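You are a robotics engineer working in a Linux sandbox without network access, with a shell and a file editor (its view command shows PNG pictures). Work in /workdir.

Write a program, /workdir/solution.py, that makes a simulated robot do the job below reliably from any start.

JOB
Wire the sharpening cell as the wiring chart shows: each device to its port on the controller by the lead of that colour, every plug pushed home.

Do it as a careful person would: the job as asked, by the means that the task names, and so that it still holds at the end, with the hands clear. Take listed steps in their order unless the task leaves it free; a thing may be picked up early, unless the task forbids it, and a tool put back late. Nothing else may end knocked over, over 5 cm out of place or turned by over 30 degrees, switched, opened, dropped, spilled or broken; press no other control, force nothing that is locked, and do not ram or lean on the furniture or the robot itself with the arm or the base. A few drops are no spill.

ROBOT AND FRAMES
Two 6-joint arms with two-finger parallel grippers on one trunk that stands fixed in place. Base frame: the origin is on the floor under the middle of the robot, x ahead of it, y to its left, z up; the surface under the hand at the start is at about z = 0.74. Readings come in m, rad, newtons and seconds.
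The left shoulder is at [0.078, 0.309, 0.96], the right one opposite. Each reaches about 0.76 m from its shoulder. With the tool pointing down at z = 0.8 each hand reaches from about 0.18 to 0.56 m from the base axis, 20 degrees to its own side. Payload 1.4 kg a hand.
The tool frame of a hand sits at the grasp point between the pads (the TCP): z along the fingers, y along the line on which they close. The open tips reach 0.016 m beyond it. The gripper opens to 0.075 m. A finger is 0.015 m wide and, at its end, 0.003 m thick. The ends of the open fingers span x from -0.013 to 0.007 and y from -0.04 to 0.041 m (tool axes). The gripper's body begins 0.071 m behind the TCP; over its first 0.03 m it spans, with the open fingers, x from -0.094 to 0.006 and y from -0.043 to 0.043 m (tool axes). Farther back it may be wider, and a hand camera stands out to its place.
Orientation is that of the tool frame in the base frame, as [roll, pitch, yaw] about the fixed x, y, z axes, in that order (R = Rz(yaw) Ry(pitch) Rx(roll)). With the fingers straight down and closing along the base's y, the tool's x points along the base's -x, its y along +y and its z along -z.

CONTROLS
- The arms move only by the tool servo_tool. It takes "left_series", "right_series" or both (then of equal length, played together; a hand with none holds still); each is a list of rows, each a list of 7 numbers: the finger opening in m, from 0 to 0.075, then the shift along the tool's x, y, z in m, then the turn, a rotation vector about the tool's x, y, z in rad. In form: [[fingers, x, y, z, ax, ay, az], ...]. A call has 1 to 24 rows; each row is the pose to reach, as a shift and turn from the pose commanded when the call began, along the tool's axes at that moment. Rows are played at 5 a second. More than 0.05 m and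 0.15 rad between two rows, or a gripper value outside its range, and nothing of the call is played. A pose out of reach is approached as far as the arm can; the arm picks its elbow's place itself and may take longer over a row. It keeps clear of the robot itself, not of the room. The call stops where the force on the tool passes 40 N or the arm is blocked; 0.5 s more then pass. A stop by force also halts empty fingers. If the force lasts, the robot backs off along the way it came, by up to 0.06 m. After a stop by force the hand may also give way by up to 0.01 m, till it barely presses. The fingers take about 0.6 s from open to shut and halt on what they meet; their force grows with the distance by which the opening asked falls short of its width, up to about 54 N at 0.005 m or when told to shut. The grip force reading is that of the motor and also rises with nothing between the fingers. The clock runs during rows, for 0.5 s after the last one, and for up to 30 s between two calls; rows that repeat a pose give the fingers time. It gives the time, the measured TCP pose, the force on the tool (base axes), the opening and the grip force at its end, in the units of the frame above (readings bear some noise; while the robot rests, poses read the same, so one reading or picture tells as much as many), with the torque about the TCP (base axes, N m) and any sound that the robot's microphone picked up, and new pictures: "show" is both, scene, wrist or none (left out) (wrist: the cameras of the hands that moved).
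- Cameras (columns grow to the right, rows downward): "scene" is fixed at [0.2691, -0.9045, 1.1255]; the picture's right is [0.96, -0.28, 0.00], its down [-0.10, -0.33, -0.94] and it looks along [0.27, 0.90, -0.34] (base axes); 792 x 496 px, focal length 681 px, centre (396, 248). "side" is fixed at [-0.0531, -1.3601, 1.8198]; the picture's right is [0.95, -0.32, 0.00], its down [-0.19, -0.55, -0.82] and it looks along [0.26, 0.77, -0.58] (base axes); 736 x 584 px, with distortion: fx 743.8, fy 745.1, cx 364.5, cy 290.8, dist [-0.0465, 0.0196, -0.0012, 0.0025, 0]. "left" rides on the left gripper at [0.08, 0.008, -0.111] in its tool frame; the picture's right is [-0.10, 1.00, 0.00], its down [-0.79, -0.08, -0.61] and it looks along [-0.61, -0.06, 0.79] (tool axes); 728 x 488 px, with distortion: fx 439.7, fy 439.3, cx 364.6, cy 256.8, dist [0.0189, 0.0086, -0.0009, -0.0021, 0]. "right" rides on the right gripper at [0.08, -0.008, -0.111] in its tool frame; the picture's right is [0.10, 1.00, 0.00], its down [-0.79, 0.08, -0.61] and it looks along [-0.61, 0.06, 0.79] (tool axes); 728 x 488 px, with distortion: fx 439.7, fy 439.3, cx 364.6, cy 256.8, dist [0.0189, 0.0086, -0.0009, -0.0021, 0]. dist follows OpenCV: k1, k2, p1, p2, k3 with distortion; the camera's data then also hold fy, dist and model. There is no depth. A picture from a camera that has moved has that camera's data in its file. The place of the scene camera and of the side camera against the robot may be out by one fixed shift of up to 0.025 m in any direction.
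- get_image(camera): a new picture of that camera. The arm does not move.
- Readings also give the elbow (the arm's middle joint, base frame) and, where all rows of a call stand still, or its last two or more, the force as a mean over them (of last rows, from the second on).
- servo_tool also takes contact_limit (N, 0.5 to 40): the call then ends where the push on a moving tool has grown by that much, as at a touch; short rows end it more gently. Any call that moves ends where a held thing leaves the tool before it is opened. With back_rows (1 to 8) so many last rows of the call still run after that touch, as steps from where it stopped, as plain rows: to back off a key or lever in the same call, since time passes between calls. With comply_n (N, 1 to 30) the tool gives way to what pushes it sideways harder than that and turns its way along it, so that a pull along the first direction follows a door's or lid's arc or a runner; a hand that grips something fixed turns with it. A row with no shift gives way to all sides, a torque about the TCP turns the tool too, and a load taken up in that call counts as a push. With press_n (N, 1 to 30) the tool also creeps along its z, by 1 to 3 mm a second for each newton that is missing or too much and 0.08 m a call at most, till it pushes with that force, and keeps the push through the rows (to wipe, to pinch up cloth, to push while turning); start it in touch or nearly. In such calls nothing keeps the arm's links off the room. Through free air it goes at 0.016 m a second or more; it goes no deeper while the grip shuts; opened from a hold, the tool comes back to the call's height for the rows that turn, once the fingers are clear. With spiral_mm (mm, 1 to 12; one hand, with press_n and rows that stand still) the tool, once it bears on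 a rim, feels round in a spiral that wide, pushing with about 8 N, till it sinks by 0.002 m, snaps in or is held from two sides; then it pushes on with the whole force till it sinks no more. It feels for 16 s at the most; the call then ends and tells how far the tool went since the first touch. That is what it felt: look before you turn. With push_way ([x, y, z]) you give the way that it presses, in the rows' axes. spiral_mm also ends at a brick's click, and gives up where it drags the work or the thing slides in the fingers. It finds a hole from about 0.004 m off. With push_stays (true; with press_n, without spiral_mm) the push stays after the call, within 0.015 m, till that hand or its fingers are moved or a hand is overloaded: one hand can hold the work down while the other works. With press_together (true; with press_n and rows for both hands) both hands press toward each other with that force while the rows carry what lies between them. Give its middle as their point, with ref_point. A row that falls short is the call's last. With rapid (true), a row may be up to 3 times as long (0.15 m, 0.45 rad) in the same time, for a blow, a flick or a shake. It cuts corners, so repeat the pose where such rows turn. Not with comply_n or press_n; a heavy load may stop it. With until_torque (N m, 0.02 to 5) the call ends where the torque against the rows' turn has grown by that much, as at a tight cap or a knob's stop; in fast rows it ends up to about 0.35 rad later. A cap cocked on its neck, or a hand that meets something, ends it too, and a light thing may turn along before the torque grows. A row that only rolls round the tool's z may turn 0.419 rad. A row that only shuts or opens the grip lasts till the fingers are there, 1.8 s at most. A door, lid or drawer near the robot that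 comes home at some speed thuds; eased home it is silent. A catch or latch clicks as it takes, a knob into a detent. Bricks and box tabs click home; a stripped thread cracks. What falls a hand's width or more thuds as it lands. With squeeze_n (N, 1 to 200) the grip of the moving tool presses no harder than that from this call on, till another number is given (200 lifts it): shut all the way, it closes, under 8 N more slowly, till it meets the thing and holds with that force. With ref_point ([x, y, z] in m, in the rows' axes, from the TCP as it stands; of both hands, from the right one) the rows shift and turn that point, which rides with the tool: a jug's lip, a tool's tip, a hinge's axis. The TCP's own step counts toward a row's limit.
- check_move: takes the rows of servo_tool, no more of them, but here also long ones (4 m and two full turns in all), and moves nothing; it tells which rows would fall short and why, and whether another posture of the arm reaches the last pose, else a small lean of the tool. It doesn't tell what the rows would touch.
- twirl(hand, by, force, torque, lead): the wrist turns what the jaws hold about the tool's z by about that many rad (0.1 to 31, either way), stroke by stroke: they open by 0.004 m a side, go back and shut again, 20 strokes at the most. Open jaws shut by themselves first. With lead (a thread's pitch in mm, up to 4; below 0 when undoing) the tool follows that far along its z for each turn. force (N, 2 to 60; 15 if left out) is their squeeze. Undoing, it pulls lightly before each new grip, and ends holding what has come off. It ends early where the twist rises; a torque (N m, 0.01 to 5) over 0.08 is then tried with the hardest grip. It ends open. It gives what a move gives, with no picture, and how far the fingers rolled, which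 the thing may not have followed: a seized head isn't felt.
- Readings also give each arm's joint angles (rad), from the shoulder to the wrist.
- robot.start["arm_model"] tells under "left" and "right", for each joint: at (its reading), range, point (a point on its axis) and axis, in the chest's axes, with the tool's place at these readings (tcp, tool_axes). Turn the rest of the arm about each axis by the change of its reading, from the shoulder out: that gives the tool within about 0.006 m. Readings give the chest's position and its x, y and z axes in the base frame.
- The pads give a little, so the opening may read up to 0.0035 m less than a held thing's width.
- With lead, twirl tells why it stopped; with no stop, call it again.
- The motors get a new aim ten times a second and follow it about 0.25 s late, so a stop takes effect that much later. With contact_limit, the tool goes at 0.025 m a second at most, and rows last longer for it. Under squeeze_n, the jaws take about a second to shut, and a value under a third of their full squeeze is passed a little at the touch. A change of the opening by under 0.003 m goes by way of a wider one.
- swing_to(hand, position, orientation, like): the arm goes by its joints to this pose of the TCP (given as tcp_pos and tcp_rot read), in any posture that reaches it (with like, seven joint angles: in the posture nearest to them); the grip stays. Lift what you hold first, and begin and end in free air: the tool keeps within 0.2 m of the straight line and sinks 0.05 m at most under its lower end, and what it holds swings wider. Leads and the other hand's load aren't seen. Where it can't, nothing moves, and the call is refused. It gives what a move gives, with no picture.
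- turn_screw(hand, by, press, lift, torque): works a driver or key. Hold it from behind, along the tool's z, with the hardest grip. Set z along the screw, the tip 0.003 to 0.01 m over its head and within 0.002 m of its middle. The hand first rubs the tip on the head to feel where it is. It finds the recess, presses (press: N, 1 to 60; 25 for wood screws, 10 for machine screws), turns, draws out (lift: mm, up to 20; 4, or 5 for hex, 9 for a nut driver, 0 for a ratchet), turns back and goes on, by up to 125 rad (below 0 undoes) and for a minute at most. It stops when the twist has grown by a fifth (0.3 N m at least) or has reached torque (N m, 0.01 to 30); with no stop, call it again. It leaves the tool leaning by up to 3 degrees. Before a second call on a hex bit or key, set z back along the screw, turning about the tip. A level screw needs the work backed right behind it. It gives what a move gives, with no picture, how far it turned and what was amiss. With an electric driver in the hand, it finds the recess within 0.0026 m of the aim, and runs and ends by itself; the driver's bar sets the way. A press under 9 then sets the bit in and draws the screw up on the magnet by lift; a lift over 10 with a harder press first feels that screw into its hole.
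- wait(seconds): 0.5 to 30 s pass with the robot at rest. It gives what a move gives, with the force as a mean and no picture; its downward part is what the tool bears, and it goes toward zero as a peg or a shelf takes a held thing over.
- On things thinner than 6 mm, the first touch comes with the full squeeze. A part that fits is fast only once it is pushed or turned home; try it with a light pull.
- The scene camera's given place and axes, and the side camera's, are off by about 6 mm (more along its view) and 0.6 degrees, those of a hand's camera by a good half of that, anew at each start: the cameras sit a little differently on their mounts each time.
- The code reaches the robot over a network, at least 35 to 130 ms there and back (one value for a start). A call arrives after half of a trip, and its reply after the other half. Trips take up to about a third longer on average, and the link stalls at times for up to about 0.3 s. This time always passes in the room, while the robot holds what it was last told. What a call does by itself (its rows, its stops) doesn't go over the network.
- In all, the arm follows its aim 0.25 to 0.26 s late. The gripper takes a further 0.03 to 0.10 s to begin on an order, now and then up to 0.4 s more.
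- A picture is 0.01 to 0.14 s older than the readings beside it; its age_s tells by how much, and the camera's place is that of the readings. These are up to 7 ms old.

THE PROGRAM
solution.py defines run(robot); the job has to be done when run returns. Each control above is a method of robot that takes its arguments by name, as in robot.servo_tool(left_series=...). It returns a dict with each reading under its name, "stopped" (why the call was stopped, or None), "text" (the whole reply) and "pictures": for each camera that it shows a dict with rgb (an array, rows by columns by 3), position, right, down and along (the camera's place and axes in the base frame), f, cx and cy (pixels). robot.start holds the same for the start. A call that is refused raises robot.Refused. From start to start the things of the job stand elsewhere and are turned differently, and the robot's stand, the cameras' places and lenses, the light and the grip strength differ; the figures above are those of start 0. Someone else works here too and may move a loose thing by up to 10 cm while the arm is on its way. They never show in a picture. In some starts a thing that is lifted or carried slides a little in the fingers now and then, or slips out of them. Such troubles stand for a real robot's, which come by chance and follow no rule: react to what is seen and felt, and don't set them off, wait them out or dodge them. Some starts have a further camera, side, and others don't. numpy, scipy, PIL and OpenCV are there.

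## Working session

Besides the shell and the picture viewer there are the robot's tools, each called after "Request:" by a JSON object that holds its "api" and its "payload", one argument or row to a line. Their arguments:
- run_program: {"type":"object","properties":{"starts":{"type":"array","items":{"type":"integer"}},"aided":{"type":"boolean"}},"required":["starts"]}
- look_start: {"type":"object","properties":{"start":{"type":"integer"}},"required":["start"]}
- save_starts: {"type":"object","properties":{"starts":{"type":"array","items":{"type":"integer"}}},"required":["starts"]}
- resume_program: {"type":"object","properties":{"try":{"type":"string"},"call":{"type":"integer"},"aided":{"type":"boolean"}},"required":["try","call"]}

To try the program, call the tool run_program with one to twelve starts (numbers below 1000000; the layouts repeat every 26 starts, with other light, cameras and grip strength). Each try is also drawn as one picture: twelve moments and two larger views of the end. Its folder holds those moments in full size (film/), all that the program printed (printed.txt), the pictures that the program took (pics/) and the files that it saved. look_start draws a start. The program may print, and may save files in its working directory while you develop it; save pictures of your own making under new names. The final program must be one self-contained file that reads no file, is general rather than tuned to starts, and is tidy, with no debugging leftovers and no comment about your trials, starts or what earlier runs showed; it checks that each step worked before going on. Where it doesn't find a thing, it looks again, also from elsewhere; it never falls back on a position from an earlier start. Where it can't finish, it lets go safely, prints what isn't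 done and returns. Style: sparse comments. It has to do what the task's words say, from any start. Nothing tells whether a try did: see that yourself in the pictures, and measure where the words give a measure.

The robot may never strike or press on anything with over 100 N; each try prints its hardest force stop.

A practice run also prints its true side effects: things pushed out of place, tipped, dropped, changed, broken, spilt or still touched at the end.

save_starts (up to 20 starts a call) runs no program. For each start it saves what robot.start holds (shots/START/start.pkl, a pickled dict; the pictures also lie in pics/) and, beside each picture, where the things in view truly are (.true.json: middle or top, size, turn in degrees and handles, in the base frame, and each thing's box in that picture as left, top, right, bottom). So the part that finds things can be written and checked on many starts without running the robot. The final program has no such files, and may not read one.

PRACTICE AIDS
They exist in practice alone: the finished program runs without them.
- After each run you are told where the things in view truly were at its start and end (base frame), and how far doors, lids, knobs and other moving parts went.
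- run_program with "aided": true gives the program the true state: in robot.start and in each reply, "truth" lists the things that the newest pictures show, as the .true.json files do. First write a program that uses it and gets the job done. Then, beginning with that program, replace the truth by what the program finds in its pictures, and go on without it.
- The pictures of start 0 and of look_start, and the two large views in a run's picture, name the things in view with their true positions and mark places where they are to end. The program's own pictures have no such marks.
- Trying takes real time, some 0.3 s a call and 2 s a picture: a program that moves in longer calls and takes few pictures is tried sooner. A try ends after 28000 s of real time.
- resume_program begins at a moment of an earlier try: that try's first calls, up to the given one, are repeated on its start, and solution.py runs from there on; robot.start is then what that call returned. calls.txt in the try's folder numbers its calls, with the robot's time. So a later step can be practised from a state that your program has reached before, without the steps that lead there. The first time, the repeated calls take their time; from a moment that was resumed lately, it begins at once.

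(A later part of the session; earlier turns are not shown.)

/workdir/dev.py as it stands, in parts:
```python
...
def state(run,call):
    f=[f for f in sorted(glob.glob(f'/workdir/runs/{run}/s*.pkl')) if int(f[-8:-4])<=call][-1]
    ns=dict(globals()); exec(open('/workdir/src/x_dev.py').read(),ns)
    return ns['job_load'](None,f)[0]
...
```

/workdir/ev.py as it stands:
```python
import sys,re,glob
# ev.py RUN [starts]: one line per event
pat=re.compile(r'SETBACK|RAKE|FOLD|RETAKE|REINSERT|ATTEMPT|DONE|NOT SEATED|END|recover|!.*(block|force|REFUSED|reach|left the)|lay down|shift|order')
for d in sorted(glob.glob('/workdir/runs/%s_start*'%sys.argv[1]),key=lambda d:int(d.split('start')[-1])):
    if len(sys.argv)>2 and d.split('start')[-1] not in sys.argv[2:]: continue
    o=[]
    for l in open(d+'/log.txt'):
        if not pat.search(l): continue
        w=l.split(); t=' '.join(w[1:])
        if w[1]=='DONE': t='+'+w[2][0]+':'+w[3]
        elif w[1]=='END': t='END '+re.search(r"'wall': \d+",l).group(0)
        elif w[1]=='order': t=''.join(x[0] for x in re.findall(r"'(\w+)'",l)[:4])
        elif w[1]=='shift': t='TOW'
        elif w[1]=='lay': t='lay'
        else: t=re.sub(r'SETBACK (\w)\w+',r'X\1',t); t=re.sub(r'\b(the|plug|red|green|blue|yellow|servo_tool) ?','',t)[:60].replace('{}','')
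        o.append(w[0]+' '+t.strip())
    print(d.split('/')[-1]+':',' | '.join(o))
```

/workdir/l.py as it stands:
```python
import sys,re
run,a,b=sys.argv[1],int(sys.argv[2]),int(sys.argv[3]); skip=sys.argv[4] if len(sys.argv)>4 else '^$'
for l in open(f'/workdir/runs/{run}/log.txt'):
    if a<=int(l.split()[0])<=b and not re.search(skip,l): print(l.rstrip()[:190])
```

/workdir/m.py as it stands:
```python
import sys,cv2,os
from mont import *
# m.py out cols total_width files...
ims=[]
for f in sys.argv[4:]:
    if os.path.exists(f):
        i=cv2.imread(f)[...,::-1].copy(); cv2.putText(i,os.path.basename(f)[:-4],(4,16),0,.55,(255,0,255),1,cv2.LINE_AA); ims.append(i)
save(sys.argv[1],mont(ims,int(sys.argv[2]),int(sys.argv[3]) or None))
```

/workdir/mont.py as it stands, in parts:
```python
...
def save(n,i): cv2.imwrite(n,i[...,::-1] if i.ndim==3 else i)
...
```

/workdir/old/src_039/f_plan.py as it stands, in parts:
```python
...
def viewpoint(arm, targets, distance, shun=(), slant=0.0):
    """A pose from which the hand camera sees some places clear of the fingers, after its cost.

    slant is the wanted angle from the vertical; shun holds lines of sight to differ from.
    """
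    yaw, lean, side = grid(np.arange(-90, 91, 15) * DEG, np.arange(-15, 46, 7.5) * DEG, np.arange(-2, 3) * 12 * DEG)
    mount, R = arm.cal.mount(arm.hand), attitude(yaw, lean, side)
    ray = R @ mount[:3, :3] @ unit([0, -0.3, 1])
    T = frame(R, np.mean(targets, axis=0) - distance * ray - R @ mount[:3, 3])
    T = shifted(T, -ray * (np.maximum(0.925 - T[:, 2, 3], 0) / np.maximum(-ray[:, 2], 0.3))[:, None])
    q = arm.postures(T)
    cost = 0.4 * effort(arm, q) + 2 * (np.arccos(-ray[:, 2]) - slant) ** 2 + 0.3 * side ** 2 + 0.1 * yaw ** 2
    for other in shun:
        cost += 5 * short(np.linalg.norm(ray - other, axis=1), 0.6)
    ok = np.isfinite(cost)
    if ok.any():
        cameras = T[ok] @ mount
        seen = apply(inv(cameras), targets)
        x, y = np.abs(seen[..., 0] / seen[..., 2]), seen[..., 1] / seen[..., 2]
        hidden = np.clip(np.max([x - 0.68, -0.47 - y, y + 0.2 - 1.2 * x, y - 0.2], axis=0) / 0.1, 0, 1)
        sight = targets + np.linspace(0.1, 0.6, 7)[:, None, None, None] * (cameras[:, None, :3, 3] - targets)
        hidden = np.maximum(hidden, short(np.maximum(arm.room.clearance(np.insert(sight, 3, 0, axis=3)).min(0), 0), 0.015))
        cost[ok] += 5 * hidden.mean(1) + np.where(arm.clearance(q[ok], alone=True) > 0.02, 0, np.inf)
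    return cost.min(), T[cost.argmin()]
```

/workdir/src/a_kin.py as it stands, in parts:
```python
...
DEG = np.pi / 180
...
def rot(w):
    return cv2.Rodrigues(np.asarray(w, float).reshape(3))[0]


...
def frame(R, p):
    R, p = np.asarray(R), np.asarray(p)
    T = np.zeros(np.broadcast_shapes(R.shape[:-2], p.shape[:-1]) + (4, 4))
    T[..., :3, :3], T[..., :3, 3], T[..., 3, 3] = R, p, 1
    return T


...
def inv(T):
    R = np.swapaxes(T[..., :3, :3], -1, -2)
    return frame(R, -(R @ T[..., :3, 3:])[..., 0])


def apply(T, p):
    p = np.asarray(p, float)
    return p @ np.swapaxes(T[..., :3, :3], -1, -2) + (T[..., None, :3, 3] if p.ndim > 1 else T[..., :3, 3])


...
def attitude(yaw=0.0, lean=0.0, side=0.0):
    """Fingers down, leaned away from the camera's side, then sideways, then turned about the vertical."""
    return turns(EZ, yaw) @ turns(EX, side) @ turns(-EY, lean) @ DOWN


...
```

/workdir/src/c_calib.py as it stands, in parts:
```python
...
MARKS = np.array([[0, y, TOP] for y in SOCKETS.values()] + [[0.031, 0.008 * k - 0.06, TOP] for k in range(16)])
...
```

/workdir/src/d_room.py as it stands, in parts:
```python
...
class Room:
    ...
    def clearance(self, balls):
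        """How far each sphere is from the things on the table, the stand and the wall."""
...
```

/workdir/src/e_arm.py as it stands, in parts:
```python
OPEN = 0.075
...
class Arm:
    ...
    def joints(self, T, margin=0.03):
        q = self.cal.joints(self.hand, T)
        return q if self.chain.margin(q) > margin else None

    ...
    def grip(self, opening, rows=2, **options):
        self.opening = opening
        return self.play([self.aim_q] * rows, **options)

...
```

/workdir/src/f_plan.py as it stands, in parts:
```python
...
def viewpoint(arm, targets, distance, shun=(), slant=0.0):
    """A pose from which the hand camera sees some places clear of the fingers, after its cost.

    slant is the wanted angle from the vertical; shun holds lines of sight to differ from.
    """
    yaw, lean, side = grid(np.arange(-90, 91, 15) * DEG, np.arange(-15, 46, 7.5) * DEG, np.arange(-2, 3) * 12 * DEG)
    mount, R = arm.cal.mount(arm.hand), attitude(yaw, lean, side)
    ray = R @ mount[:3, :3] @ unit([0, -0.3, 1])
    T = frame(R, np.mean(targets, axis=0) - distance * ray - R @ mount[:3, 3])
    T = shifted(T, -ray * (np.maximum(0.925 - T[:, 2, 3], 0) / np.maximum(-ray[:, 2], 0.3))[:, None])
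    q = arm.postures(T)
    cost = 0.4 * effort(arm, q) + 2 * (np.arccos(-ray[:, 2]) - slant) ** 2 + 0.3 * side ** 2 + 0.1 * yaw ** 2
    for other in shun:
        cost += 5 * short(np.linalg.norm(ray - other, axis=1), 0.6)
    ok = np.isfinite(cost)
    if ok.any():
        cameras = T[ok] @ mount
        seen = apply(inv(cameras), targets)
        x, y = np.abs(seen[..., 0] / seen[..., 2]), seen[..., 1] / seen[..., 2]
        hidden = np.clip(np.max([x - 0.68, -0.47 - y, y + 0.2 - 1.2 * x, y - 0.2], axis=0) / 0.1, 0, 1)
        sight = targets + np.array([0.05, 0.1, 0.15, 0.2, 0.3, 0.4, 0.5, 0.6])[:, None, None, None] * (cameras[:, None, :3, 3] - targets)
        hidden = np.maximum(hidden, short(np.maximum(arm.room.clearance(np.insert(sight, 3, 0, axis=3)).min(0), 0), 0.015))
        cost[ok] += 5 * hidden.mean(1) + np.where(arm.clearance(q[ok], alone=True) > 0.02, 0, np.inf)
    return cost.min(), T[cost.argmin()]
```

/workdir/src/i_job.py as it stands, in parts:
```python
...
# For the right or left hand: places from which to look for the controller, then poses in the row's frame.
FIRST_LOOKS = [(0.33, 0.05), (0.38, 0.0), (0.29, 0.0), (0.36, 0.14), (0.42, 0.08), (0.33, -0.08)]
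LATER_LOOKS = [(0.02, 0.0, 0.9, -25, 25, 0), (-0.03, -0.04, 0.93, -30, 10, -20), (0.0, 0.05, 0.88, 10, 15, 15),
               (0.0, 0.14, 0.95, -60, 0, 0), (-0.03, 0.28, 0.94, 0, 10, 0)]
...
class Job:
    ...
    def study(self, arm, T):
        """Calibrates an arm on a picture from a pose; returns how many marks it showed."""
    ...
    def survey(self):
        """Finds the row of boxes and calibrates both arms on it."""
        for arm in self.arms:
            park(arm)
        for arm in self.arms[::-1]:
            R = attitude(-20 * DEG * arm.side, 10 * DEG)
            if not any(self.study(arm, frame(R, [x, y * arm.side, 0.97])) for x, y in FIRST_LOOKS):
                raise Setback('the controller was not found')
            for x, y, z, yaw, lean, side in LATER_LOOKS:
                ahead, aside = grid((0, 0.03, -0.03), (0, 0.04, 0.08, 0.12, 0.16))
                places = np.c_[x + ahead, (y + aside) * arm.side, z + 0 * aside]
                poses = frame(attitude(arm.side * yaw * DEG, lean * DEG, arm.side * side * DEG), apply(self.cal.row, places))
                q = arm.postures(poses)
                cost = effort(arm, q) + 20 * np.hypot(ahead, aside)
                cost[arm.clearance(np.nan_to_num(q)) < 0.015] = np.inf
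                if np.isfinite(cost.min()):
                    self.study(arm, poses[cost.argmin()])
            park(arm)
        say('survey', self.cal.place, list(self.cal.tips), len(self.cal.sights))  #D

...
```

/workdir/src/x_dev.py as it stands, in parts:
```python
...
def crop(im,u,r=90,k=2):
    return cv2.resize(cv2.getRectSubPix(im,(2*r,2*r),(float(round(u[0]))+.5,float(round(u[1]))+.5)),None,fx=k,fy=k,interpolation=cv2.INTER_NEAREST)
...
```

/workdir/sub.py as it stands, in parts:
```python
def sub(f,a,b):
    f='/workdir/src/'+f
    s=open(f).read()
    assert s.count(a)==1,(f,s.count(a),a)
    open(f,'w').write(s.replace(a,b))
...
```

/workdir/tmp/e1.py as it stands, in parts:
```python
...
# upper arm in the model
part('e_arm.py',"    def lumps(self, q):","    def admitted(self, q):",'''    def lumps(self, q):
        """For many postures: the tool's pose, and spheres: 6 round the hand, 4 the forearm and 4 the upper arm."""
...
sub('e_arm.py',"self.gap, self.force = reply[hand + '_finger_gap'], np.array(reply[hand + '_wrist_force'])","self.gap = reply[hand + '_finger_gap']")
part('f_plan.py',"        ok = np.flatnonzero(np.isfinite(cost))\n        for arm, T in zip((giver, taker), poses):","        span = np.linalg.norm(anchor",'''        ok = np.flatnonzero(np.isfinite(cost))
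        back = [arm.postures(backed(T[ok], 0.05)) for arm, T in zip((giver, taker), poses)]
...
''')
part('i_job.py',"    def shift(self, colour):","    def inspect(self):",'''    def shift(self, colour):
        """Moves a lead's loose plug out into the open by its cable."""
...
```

```bash
cd /workdir && cat sub.py && python3 - <<'E'
from sub import *
sub('f_plan.py', "np.array([0.05, 0.1, 0.15, 0.2, 0.3, 0.4, 0.5, 0.6])[:, None, None, None]", "np.linspace(0.1, 0.6, 7)[:, None, None, None]")
sub('e_arm.py', "        self.opening = opening\n        return self.play", "        self.opening = min(opening, OPEN)\n        return self.play")
E
cat src/c_calib.py; ls runs/040_start52 | head -30; cat dev.py | head -60
```

```text
def sub(f,a,b):
    f='/workdir/src/'+f
    s=open(f).read()
    assert s.count(a)==1,(f,s.count(a),a)
    open(f,'w').write(s.replace(a,b))
def part(f,a,b,new):
    f='/workdir/src/'+f
    s=open(f).read(); i=s.index(a); j=s.index(b,i+1) if b else len(s)
    open(f,'w').write(s[:i]+new+s[j:])
# The row of boxes, in its own frame: the origin lies amid the controller's ports, y runs along the sockets.
SOCKETS = {'camera': 0.32, 'sensor': 0.2, 'CAM': 0.105, '1': 0.063, '2': 0.021, '3': -0.021, '4': -0.063,
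           'MOTOR': -0.105, 'lamp': -0.2, 'relay': -0.32}
SOCKET_SIZE = {name: (0.0125, 0.005) if name in ('camera', 'CAM') else (0.0052, 0.0052) if name in ('MOTOR', 'relay')
               else (0.0035, 0.0035) for name in SOCKETS}
MARKS = np.array([[0, y, TOP] for y in SOCKETS.values()] + [[0.031, 0.008 * k - 0.06, TOP] for k in range(16)])
MARK_SIZE = np.array(list(SOCKET_SIZE.values()) + [(0.02, 0.0025)] * 16)


def mark_kinds(marks):
    """For each mark of the model, which of the seen marks have its shape."""
    length, width, full = marks[:, 4], marks[:, 5], marks[:, 6]
    L, W = MARK_SIZE[:, :1], MARK_SIZE[:, 1:]
    return ((length > 0.75 * L) & (length < 1.15 * L + 0.0022) & (width > 0.55 * W) & (width < 1.15 * W + 0.0016)
            & (full > 0.8))


def match_marks(marks, places, gate):
    if not len(marks):
        return np.zeros((0, 2), int)
    d = np.linalg.norm(places[:, None, :2] - marks[None, :, 2:4], axis=2) + ~mark_kinds(marks)
    nearest = d.argmin(1)
    pairs = [(i, j) for i, j in enumerate(nearest) if d[i, j] < gate and d[:, j].argmin() == i]
    return np.array(pairs, int).reshape(-1, 2)


def search_marks(marks, places=None, spread=None):
    """Matches the seen marks to the model by trying pairs of sockets, near the expected places if there are any."""
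    best, best_score = np.zeros((0, 2), int), 0.0
    if len(marks) < 2:
        return best
    model, seen = MARKS[:, 0] + 1j * MARKS[:, 1], marks[:, 2] + 1j * marks[:, 3]
    fits = mark_kinds(marks)
    options = np.argwhere(fits[:len(SOCKETS)])
    if places is not None:
        options = [(i, j) for i, j in options if norm(places[i, :2] - marks[j, 2:4]) < spread]
    for i, j in options:
        for k, m in options:
            if not i < k <= i + 4 or j == m:
                continue
            factor = (seen[m] - seen[j]) / (model[k] - model[i])
            if abs(abs(factor) - 1) > 0.12 or abs(np.angle(factor)) > 0.7:
                continue
            guess = seen[j] + factor * (model - model[i])
            pairs = match_marks(marks, np.c_[guess.real, guess.imag], 0.003)
            score = np.sum(np.where(pairs[:, 0] < len(SOCKETS), 1.0, 0.3)
                           * (1 - np.abs(guess[pairs[:, 0]] - seen[pairs[:, 1]]) / 0.006))
            if score > best_score:
                best, best_score = pairs, score
    return best


class Calibration:
    """Finds the row's place and each arm's errors from the sockets and vents that the hand cameras see.

    Per arm: five terms for each joint (offset, give under weight, play by motion, play by weight, scale),
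    then the turn and shift of the camera's mount, and the shift and tilt of the arm's foot.
    """
    MEAN = np.r_[np.zeros(6), 0, 0.001, 0.002, 0.005, 0.002, 0, 0, -0.001, -0.001, -0.001, -0.001, -0.001,
                 0, 0, 0, 0.002, 0.003, 0, np.zeros(17)]
    SPREAD = np.r_[0.015, 0.02, 0.02, 0.035, 0.03, 0.035, 1e-5, 0.001, 0.002, 0.006, 0.006, 1e-5, [0.0006] * 6,
                   1e-5, 1e-5, 1e-5, 0.002, 0.002, 1e-5, [0.005] * 6, [0.006] * 3, [0.003] * 3,
                   0.008, 0.004, 0.003, 0.003, 0.002]

    def __init__(self, chains, mounts):
        self.chains, self.mounts = chains, mounts
        self.x = {hand: self.MEAN.copy() for hand in chains}
        self.place = None
        self.sights, self.tips, self.brightest = [], {}, {}

    @property
    def row(self):
        return frame(np.eye(3), [*self.place, 0])

    def socket(self, name):
        return apply(self.row, [0, SOCKETS[name], TOP])

    def terms(self, hand, q, way=0.0):
        chain = self.chains[hand]
        tau = chain.weight_torque(q)
        return np.array([np.ones(6), tau, way * np.ones(6), np.tanh(tau / 0.05), q - chain.square])

    def error(self, hand, terms):
        return (self.x[hand][:30].reshape(5, 6) * terms).sum(0)

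    def foot(self, hand):
        x, p = self.x[hand], self.chains[hand].point[0]
        R = rot([x[39], x[40], 0])
        return frame(R, p - R @ p + x[36:39])

    def tool(self, hand, q, way=0.0):
        return self.foot(hand) @ self.chains[hand].fk(q + self.error(hand, self.terms(hand, q, way)))

    def mount(self, hand):
        return self.mounts[hand] @ frame(rot(self.x[hand][30:33]), self.x[hand][33:36])

    def joints(self, hand, T):
        """Motor angles that truly put the tool at T."""
        true = self.chains[hand].ik(inv(self.foot(hand)) @ T)
        if np.isnan(true).any():
            return true
        q = true - self.x[hand][:6]
        return true - self.error(hand, self.terms(hand, q))

    def locate(self, view):
        view.mount = self.mount(view.hand)
        view.tool = self.tool(view.hand, view.q, view.way)
        view.T = view.tool @ view.mount

    def learn(self, view):
        """Uses the marks in a picture; returns how many were recognised."""
        marks = view.marks()
        known = sum(s[0] == view.hand for s in self.sights)
        if self.place is None:
            pairs = search_marks(marks)
            if np.sum(pairs[:, 0] < len(SOCKETS)) < 4 or len(pairs) < 9:
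                return 0
            self.place = np.mean(marks[pairs[:, 1], 2:4] - MARKS[pairs[:, 0], :2], axis=0)
        else:
            places = apply(self.row, MARKS)
            pairs = search_marks(marks, places, 0.06 if known < 1 else 0.018 if known < 3 else 0.01)
            if len(pairs) < (7 if known < 1 else 2):
                pairs = match_marks(marks, places, 0.005 if known >= 3 else 0.0)
                pairs = pairs[pairs[:, 0] < len(SOCKETS)]
        if not len(pairs):
            return 0
        self.sights.append((view.hand, view.q, self.terms(view.hand, view.q, view.way), MARKS[pairs[:, 0]],
                            (marks[pairs[:, 1], :2] - view.c) / view.f))
        self.solve(6 if known < 3 else 2)
        self.locate(view)
        return len(pairs)

    def learn_tips(self, hand, view):
        """Places the camera on the hand by the open fingers' tips, which stay dark while the ground changes."""
        mount = self.mounts[hand]
        self.brightest[hand] = np.maximum(self.brightest.get(hand, 0), np.minimum(view.grey, 0.9))
        tips = fingertips(self.brightest[hand], view.pixels(apply(inv(mount), FINGERTIPS)))
        if tips is None:
            return
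        tips = (tips - view.c) / view.f
        rays = np.c_[tips, np.ones(2)] @ mount[:3, :3].T
        depths = np.linalg.lstsq(np.c_[-rays[0], rays[1]], FINGERTIPS[1] - FINGERTIPS[0], rcond=None)[0]
        off = mount[:3, 3] + rays * depths[:, None] - FINGERTIPS
        self.off = off  #D
        if norm(off[1] - off[0]) < 0.001 and norm(off[0]) < 0.013:
            self.tips[hand] = tips

    @staticmethod
    def residual(P, seen):
        """Image residual of points in the camera frame, with its slopes by the points and by the mount."""
        slope = np.zeros((len(P), 2, 3))
        slope[:, 0, 0] = slope[:, 1, 1] = 1 / P[:, 2]
        slope[:, :, 2] = -P[:, :2] / P[:, 2:] ** 2
        by_mount = np.concatenate([np.cross(slope, P[:, None]), -slope], 2)
        return (P[:, :2] / P[:, 2:] - seen).ravel(), slope, by_mount.reshape(-1, 6)

    def solve(self, rounds):
        hands, n = list(self.chains), len(self.MEAN)
        spread = np.r_[self.SPREAD, self.SPREAD, 1.0, 1.0]
        for _ in range(rounds):
            H = np.diag(spread ** -2.0)
            g = np.r_[self.x[hands[0]] - self.MEAN, self.x[hands[1]] - self.MEAN, 0, 0] / spread ** 2
            self.misfit = []
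            poses = {hand: (self.foot(hand), self.mount(hand)) for hand in hands}
            for hand, q, terms, model, seen in self.sights:
                foot, mount = poses[hand]
                T, points, axes = self.chains[hand].links(q + self.error(hand, terms))
                points, axes = apply(foot, points[[0, 1, 2, 3, 4, 5, 0, 0]]), np.r_[axes @ foot[:3, :3].T, [EX, EY]]
                cam, P = foot @ T @ mount, apply(self.row, model)
                r, slope, by_mount = self.residual(apply(inv(cam), P), seen)
                slope = slope @ cam[:3, :3].T
                by_axis = -np.einsum('nak,njk->naj', slope, np.cross(axes, P[:, None] - points)).reshape(-1, 8)
                slope = slope.reshape(-1, 3)
                J = np.c_[np.tile(by_axis[:, :6], 5) * terms.ravel(), by_mount, -slope, by_axis[:, 6:], slope[:, :2]]
                # The marks of one picture share that posture's own small joint errors.
                shared = by_axis[:, :6] * 0.0012
                noise = np.full(len(r), 0.001 ** 2)
                for _ in range(2):
                    W = np.linalg.inv(np.diag(noise) + shared @ shared.T)
                    noise = 0.001 ** 2 * (1 + np.abs(noise * (W @ r)) / 0.002)
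                W /= 1 + np.sqrt(r @ W @ r / len(r)) / 4
                at = np.r_[np.arange(n) + n * hands.index(hand), 2 * n, 2 * n + 1]
                H[np.ix_(at, at)] += J.T @ W @ J
                g[at] += J.T @ W @ r
                self.misfit.append(r)
            for k, hand in enumerate(hands):
                if hand in self.tips:
                    r, _, J = self.residual(apply(inv(poses[hand][1]), FINGERTIPS), self.tips[hand])
                    at = n * k + np.arange(30, 36)
                    H[np.ix_(at, at)] += J.T @ J / 0.0012 ** 2
                    g[at] += J.T @ r / 0.0012 ** 2
            step = np.linalg.solve(H, -g)
            for k, hand in enumerate(hands):
                self.x[hand] = self.x[hand] + step[n * k:n * k + n]
            self.place = self.place + step[-2:]
calls.txt
d0004_survey.jpg
d0006_survey.jpg
d0008_survey.jpg
d0010_survey.jpg
d0012_survey.jpg
film
film.png
log.txt
pics
printed.txt
solution.py
views.pkl
import glob,json,time
from mont import *
for f in sorted(glob.glob('/workdir/src/[a-w]_*.py')): exec(compile(open(f).read(),f,'exec'))
say=lambda *a:None
np.set_printoptions(precision=4,suppress=True,linewidth=170)
def truth(s):
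    T={}
    for c in ['scene','right','left','side']:
        for t in json.load(open(f'/workdir/shots/{s}/pics/000_{c}.true.json'))['things']:
            if 'plug' in t['name']: T[(t['name'].split()[0],tuple(t['centre']))]=t
    return T
def show(v): return (255*np.clip(v.rgb*.75,0,1)**.8).astype(np.uint8)
def meas(r,h): return frame(Rot.from_euler('xyz',r[h+'_tcp_rot']).as_matrix(),r[h+'_tcp_pos'])
from PIL import Image
def dumps(run,tags=None):
    out=[]
    with open(f'/workdir/runs/{run}/views.pkl','rb') as f:
        while True:
            try: d=pickle.load(f)
            except EOFError: break
            if tags is None or d[0] in tags: out.append(d)
    return out
def view_of(run,d):
    calls=[int(l.split()[0]) for l in open(f'/workdir/runs/{run}/calls.txt') if 'get_image' in l]
    files=sorted((f for f in glob.glob(f'/workdir/runs/{run}/pics/*.png') if '/000_' not in f),key=lambda f:int(f.split('/')[-1].split('_')[0]))
    n=files[len(files)-len(calls)+calls.index(d['call'])][:-4]
    p=json.load(open(n+'.json')); p['rgb']=np.array(Image.open(n+'.png').convert('RGB'))
    v=View(p); v.__dict__.update(d); return v
def wrap(a): return (a+np.pi)%(2*np.pi)-np.pi
def lying(colour, place, yaw, level=TABLE):
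    along = np.array([np.cos(yaw), np.sin(yaw), 0])
    return frame(np.c_[EZ, np.cross(along, EZ), along], [place[0], place[1], level + PLUGS[colour][0][0]])


import pickle
def state(run,call):
    f=[f for f in sorted(glob.glob(f'/workdir/runs/{run}/s*.pkl')) if int(f[-8:-4])<=call][-1]
    ns=dict(globals()); exec(open('/workdir/src/x_dev.py').read(),ns)
    return ns['job_load'](None,f)[0]
def view_at(run,call):
    for d in dumps(run):
        for v in d[3]:
            if v['call']==call: return view_of(run,v)
def draw_plug(im,v,colour,C,col=(255,0,255)):
    half,pin,_=PLUGS[colour]
    p,n,rad=plug_outline(v,colour,C); P=apply(C,p); uv=v.pixels(P)+n*(rad*v.f[0]/P[:,2])[:,None]
    for u in np.vstack([uv,v.pixels(apply(C,[[0,0,half[2]+pin]]))]):
        if v.inside(u,1): im[int(round(u[1])),int(round(u[0]))]=col
    return im
def crop(im,u,r=90,k=2):
    return cv2.resize(cv2.getRectSubPix(im,(2*r,2*r),(float(round(u[0]))+.5,float(round(u[1]))+.5)),None,fx=k,fy=k,interpolation=cv2.INTER_NEAREST)
def grey3(m): return np.repeat((np.clip(m,0,1)*255).astype(np.uint8)[...,None],3,2)
_view_at=view_at
def view_at(run,call):
    v=_view_at(run,call)
    if v is not None: v.blocks=state(run,max(call,60)).room.blocks(False)
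    return v
```

```bash
cd /workdir && python3 m.py tmp/m.png 3 420 runs/040_start52/d00*_survey.jpg runs/040_start52/pics/000_scene.png && cat runs/040_start52/log.txt | head -20; cat runs/040_start52/calls.txt | head -30 | cut -c1-150
```

```text
  12 ATTEMPT failed the right arm cannot reach a pose 
  12    ! REFUSED servo_tool 0.08220000000000001 is not a number from 0 to 0.075
  14    ! REFUSED servo_tool 0.08220000000000001 is not a number from 0 to 0.075
  16    ! REFUSED servo_tool 0.08220000000000001 is not a number from 0 to 0.075
  18 ATTEMPT failed the right arm was stopped on its way 
  21 END {'servo_tool': 11.1, 'cpu': 3, 'sim': 26.4, 'wall': 30, 'get_image': 7.9, 'swing_to': 3.9}
1 2.4 s servo_tool
2 4.4 s servo_tool
3 7.6 s servo_tool
4 7.6 s get_image
5 9.3 s servo_tool
6 9.4 s get_image
7 11.0 s servo_tool
8 11.1 s get_image
9 13.3 s servo_tool
10 13.4 s get_image
11 15.0 s servo_tool
12 15.0 s get_image
13 16.1 s swing_to
14 16.9 s swing_to
15 17.7 s swing_to
16 18.5 s swing_to
17 19.3 s swing_to
18 20.1 s swing_to
19 21.7 s servo_tool
20 23.2 s servo_tool
21 26.4 s servo_tool
```

View /workdir/tmp/m.png

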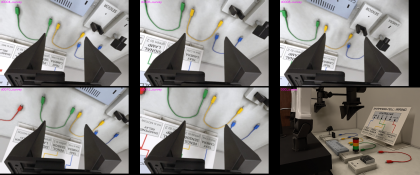

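```bash
cd /workdir && cat > tmp/f1.py <<'E'
from dev import *
job=state('040_start50',300)
rng=np.random.default_rng(0)
rows=np.array([(x,y) for x in np.arange(.27,.46,.015) for y in np.arange(-.18,.09,.03)])
def seen(arm,T,err):
    cam=T@frame(rot(err),np.zeros(3))@arm.cal.mounts[arm.hand]
    out=[]
    for r in rows:
        P=apply(inv(cam),MARKS+[*r,0]); x,y=P[:,0]/P[:,2],P[:,1]/P[:,2]
        vis=(np.abs(x)<0.78)&(y>-0.54)&(np.maximum(y+0.15-1.2*np.abs(x),y-0.3)<0)
        out.append(vis[:10].sum()>=4 and vis.sum()>=12)
    return np.array(out)
errs=rng.normal(size=(6,3))*2.5*DEG
for arm in job.arms:
    cal=arm.cal; place=cal.place; cal.place=None
    C={}
    for x in (0.25,0.27,0.29,0.31,0.33,0.36,0.38,0.42):
      for y in (-0.04,0,0.05,0.1,0.14):
        for lean in (-15,-10,-5,0,10):
          for z in (0.97,1.0):
            T=frame(attitude(-20*DEG*arm.side,lean*DEG),[x,y*arm.side,z])
            q=arm.joints(T,0.05)
            if q is None or arm.clearance(q[None],True)[0]<0.02: continue
            C[x,y,lean,z]=np.array([seen(arm,T,e) for e in errs])
    cal.place=place
    old=[(0.33,0.05,10,.97),(0.38,0,10,.97),(0.29,0,10,.97),(0.36,.14,10,.97),(.42,.1,10,.97)]
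    cov=np.any([C[k] for k in old if k in C],0); print(arm.hand,'old',cov.mean(),[k in C for k in old], [round(C[k].mean(),2) for k in old if k in C])
    cov=np.zeros_like(cov)
    for n in range(6):
        k=max(C,key=lambda k:(C[k]|cov).mean()); cov|=C[k]; print('  ',k,round(C[k].mean(),2),round(cov.mean(),3))
E
PYTHONPATH=$PYTHONPATH:. python3 tmp/f1.py; grep -h "survey \[" runs/039_*/log.txt runs/040_*/log.txt | cut -c1-60
```

```text
left old 0.926923076923077 [True, True, True, True, True] [np.float64(0.79), np.float64(0.49), np.float64(0.92), np.float64(0.65), np.float64(0.34)]
   (0.27, 0.14, 10, 1.0) 0.99 0.991
   (0.25, -0.04, 10, 0.97) 0.92 1.0
   (0.25, -0.04, 10, 0.97) 0.92 1.0
   (0.25, -0.04, 10, 0.97) 0.92 1.0
   (0.25, -0.04, 10, 0.97) 0.92 1.0
   (0.25, -0.04, 10, 0.97) 0.92 1.0
right old 0.8256410256410256 [True, True, True, True, True] [np.float64(0.71), np.float64(0.37), np.float64(0.81), np.float64(0.66), np.float64(0.31)]
   (0.27, 0.14, 10, 1.0) 0.98 0.985
   (0.25, 0, -5, 0.97) 0.82 0.997
   (0.25, -0.04, 0, 0.97) 0.87 1.0
   (0.25, -0.04, 0, 0.97) 0.87 1.0
   (0.25, -0.04, 0, 0.97) 0.87 1.0
   (0.25, -0.04, 0, 0.97) 0.87 1.0
```

```bash
cd /workdir && python3 - <<'E'
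from sub import *
sub('i_job.py', """FIRST_LOOKS = [(0.33, 0.05), (0.38, 0.0), (0.29, 0.0), (0.36, 0.14), (0.42, 0.08), (0.33, -0.08)]
""", """FIRST_LOOKS = [(0.33, 0.05, 0.97, 10), (0.27, 0.14, 1.0, 10), (0.25, 0.0, 0.97, -5), (0.38, 0.0, 0.97, 10),
               (0.25, -0.04, 0.97, 10), (0.3, 0.08, 0.97, 0), (0.36, 0.14, 0.97, 10), (0.42, 0.08, 0.97, 10)]
""")
sub('i_job.py', """            R = attitude(-20 * DEG * arm.side, 10 * DEG)
            if not any(self.study(arm, frame(R, [x, y * arm.side, 0.97])) for x, y in FIRST_LOOKS):
""", """            if not any(self.study(arm, frame(attitude(-20 * DEG * arm.side, lean * DEG), [x, y * arm.side, z]))
                       for x, y, z, lean in FIRST_LOOKS):
""")
E
python3 ev.py 040 53 67 | sed -E 's/ \| [0-9]+ \+[a-z]:[A-Za-z0-9]+/ +/g' | cut -c1-1500; python3 - <<'E'
from PIL import Image
im=Image.open('/workdir/runs/040_start53/pics/000_scene.png'); print(im.size)
im.crop((250,0,560,260)).resize((930,780),Image.LANCZOS).save('/workdir/tmp/m.png')
E
```

```text
040_start53: 35 gryb + + | 253 ! stopped in row 3 (left hand): arm was blocked; commanded p + | 263 ! stopped in row 9 (left hand): force on tool passed its lim | 265 ATTEMPT failed left arm was stopped on its way | 269 ! stopped in row 8 (left hand): force on tool passed its lim | 271 ATTEMPT failed left arm was stopped on its way + | 379 NOT SEATED 2 | 388 NOT SEATED lamp + + + | 742 Xb another cable is caught with | 777 Xb another cable is caught with | 805 Xb fingers do not get down to | 820 TOW | 832 ATTEMPT failed fingers did not catch cable | 832 TOW | 860 Xb is no longer where it was + + | 1097 NOT SEATED camera | 1134 Xg no loose is in sight | 1154 TOW | 1200 Xg no loose is in sight | 1220 TOW | 1267 Xg no loose is in sight | 1287 TOW | 1297 ! stopped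 in row 5 (right hand): arm was blocked (hand on so | 1299 Xg right arm was stopped on its way | 1317 NOT SEATED 2 | 1332 Xg is no longer where it was | 1364 Xg fingers do not get down to | 1377 TOW | 1422 RETAKE hands did not meet to pass + + + | 1696 NOT SEATED camera + | 1843 END 'wall': 4289
040_start67: 35 bygr + + + + + | 511 ! stopped in row 3 (left hand): arm was blocked; commanded p | 536 ! stopped in row 3 (left hand): arm was blocked; commanded p + + | 660 ! stopped in row 10 (left hand): arm was blocked; commanded | 662 ATTEMPT failed left arm was stopped on its way | 663 ! REFUSED swing_to it found no way re; nothing moved | 664 ATTEMPT failed right arm was stopped on its way | 736 RETAKE hands did not meet to pass + | 798 ! REFUSED swing_to it found no way re; nothing moved | 799 ATTEMPT failed right arm was stopped on its way | 808 NOT SEATED camera | 815 ! None {'left hand out of reach': "row 14 (row 14: arm would | 817 ATTEMPT failed left arm was stopped on its way | 821 NOT SEATED CAM | 821 NOT SEATED 2 | 823 ! None {'left hand out of reach': 'row 8 (row 8: arm would m | 825 ATTEMPT failed left arm was stopped on its way | 828 ! None {'left hand out of reach': 'row 16 (row 16: arm would | 830 ATTEMPT failed left arm was stopped on its way | 833 ! None {'left hand out of reach': 'row 7 (row 7: arm would m | 835 ATTEMPT failed left arm was stopped on its way | 837 NOT SEATED lamp + | 908 ! None {'left hand out of reach': "row 2 (row 2: arm would m | 909 ! REFUSED swing_to it found no way re; nothing moved | 910 ATTEMPT failed left arm was stopped on its way + | 1013 ! REFUSED swing_to it found no way re; nothing moved | 1014 ATTEMPT failed right arm was stopped on its way | 1023 NOT SEATED camera | 1066 ! stopped in row 4 (right hand): force on tool p
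(792, 496)
```

View /workdir/tmp/m.png

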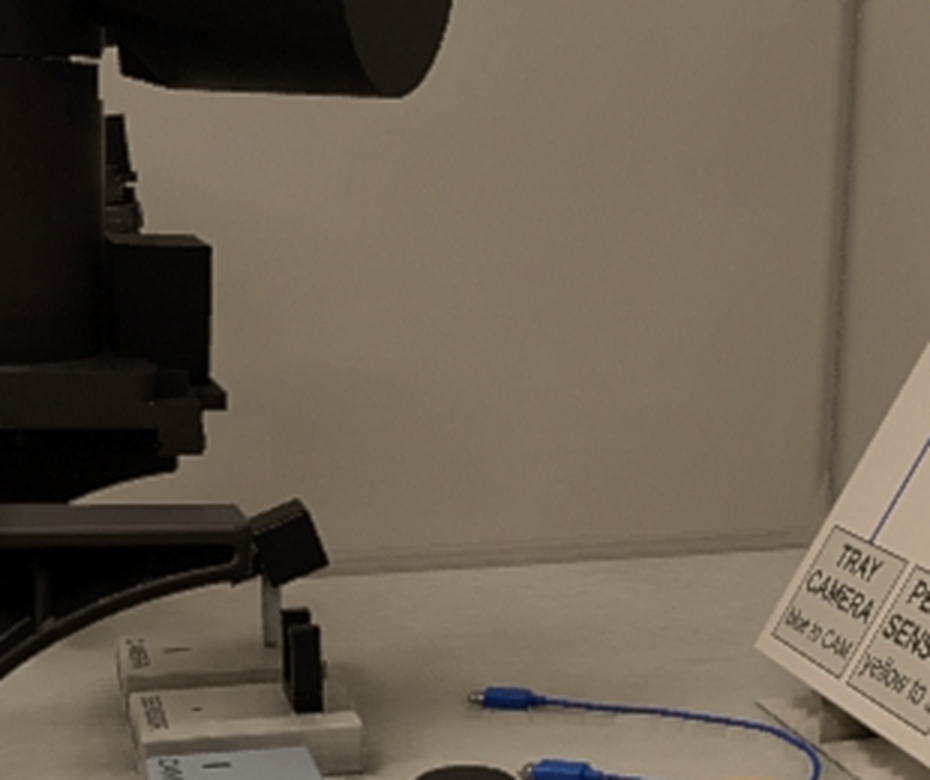

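```bash
cd /workdir && ls runs/040_start53/film | head -20; python3 l.py 040_start53 253 285 | cut -c1-260; python3 - <<'E'
from PIL import Image
a=Image.open('/workdir/start0/pics/000_scene.png'); print(a.size)
a.crop((100,60,400,330)).resize((750,675),Image.LANCZOS).point(lambda v:int(255*(v/255)**.6)).save('/workdir/tmp/m.png')
E
```

```text
00_0s.png
01_84s.png
02_138s.png
03_277s.png
04_441s.png
05_749s.png
06_926s.png
07_1270s.png
08_1561s.png
09_2132s.png
10_2491s.png
11_2811s.png
 253   UP r -0.14 0 tilt 1
 253    ! servo_tool stopped in row 3 (left hand): the arm was blocked; the commanded pose is now the measured one {'heard': 'snap'}
 258 push 4:-3.3 8:-6.5 relaxed -9.01 True TRUE (0.7 0.6 1.9) tilt 1 yaw -29.0
 258 DONE red MOTOR (0.865 -0.503 -0.002)
 262   UP g -0.01 1 tilt 9
 263   UP g -0.23 2 tilt 8
 263    ! servo_tool stopped in row 9 (left hand): the force on the tool passed its limit at 40 N (the readings are from after the stop); the commanded pose is now the measured one {}
 265 ATTEMPT failed the left arm was stopped on its way
 268 find red 0 right [] 1 TRUE [0.405, -0.135, 0.784] t1 y-29.0 z[0.76, 0.807] [0.573, -0.267, 0.748] t90 y6.0 z[0.74, 0.755]
 269   UP g -0.23 3 tilt 9
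 269   UP g -0.01 2 tilt 2
 269    ! servo_tool stopped in row 8 (left hand): the force on the tool passed its limit at 41 N (the readings are from after the stop); the commanded pose is now the measured one {}
 271   UP g -0.23 4 tilt 8
 271 ATTEMPT failed the left arm was stopped on its way
 274   fit 1.02 (0.576 -0.266 0.750) (0.118 -0.993 -0.032) (-0.993 -0.114)
 274 find red 1 right ['(0.577 -0.265 0.747)'] 0 TRUE [0.405, -0.135, 0.784] t1 y-29.0 z[0.76, 0.807] [0.573, -0.267, 0.748] t90 y6.0 z[0.74, 0.755]
 274   option (0.577 -0.265 0.747) left True inf [np.float64(0.0)]
 274   option (0.577 -0.265 0.747) left False inf [15]
 274     overlain (0.000) 0
 274   option (0.577 -0.265 0.747) right True 2.10 [15]
 274     overlain (0.000) 0
 274   option (0.577 -0.265 0.747) right False 4.50 [np.float64(0.0)]
 274 plan red relay 12.07 (0.577 -0.265 0.747) (0.118 -0.993 0.000) right rear
 275    ! servo_tool None {'heard': 'pop, thud'}
 276     overlain (0.000) 0
 276 aim 4.50 [phi 95.0 psi 180 s -7.5 off 0.0 y -0.0] skew -3.789e-17 tilt -7.017e-15 q2 0.93
 278   again 1.00 (0.576 -0.267 0.747) (0.113 -0.994 -0.008) (-0.985 -0.175)
 278     overlain (0.000) 0
 278 aim 4.16 [phi 95.0 psi 165 s -7.5 off 0.3 y 0.0] skew -8.06e-16 tilt -4.91 q2 1.16
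 283 low (-1.0 -0.8 -0.1) 1.00 0 TRUE (2.1 -0.3 -0.8) tilt 90 yaw 6.0
(792, 496)
```

View /workdir/tmp/m.png

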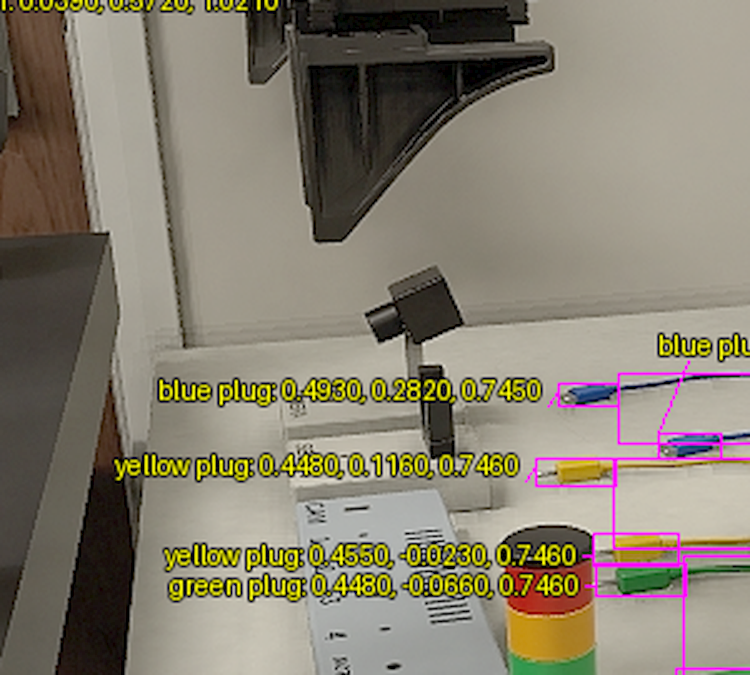

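```bash
cd /workdir && python3 - <<'E'
from PIL import Image
a=Image.open('/workdir/start0/pics/000_scene.png').convert('RGB').crop((130,0,380,200)).resize((625,500),Image.LANCZOS).point(lambda v:int(255*(v/255)**.6))
b=Image.open('/workdir/runs/040_start53/film/04_441s.png').convert('RGB'); print(b.size)
b=b.resize((int(b.size[0]*500/b.size[1]),500)).point(lambda v:int(255*(v/255)**.6))
m=Image.new('RGB',(625+b.size[0],500)); m.paste(a,(0,0)); m.paste(b,(625,0)); m.save('/workdir/tmp/m.png')
E
sed -n '262,272p' runs/040_start53/calls.txt
```

```text
(640, 400)
262 389.6 s servo_tool
263 391.9 s servo_tool
264 392.7 s swing_to
265 393.6 s swing_to
266 396.4 s servo_tool
267 397.8 s servo_tool
268 397.8 s get_image
269 400.6 s servo_tool
270 401.4 s swing_to
271 402.2 s swing_to
272 406.0 s servo_tool
```

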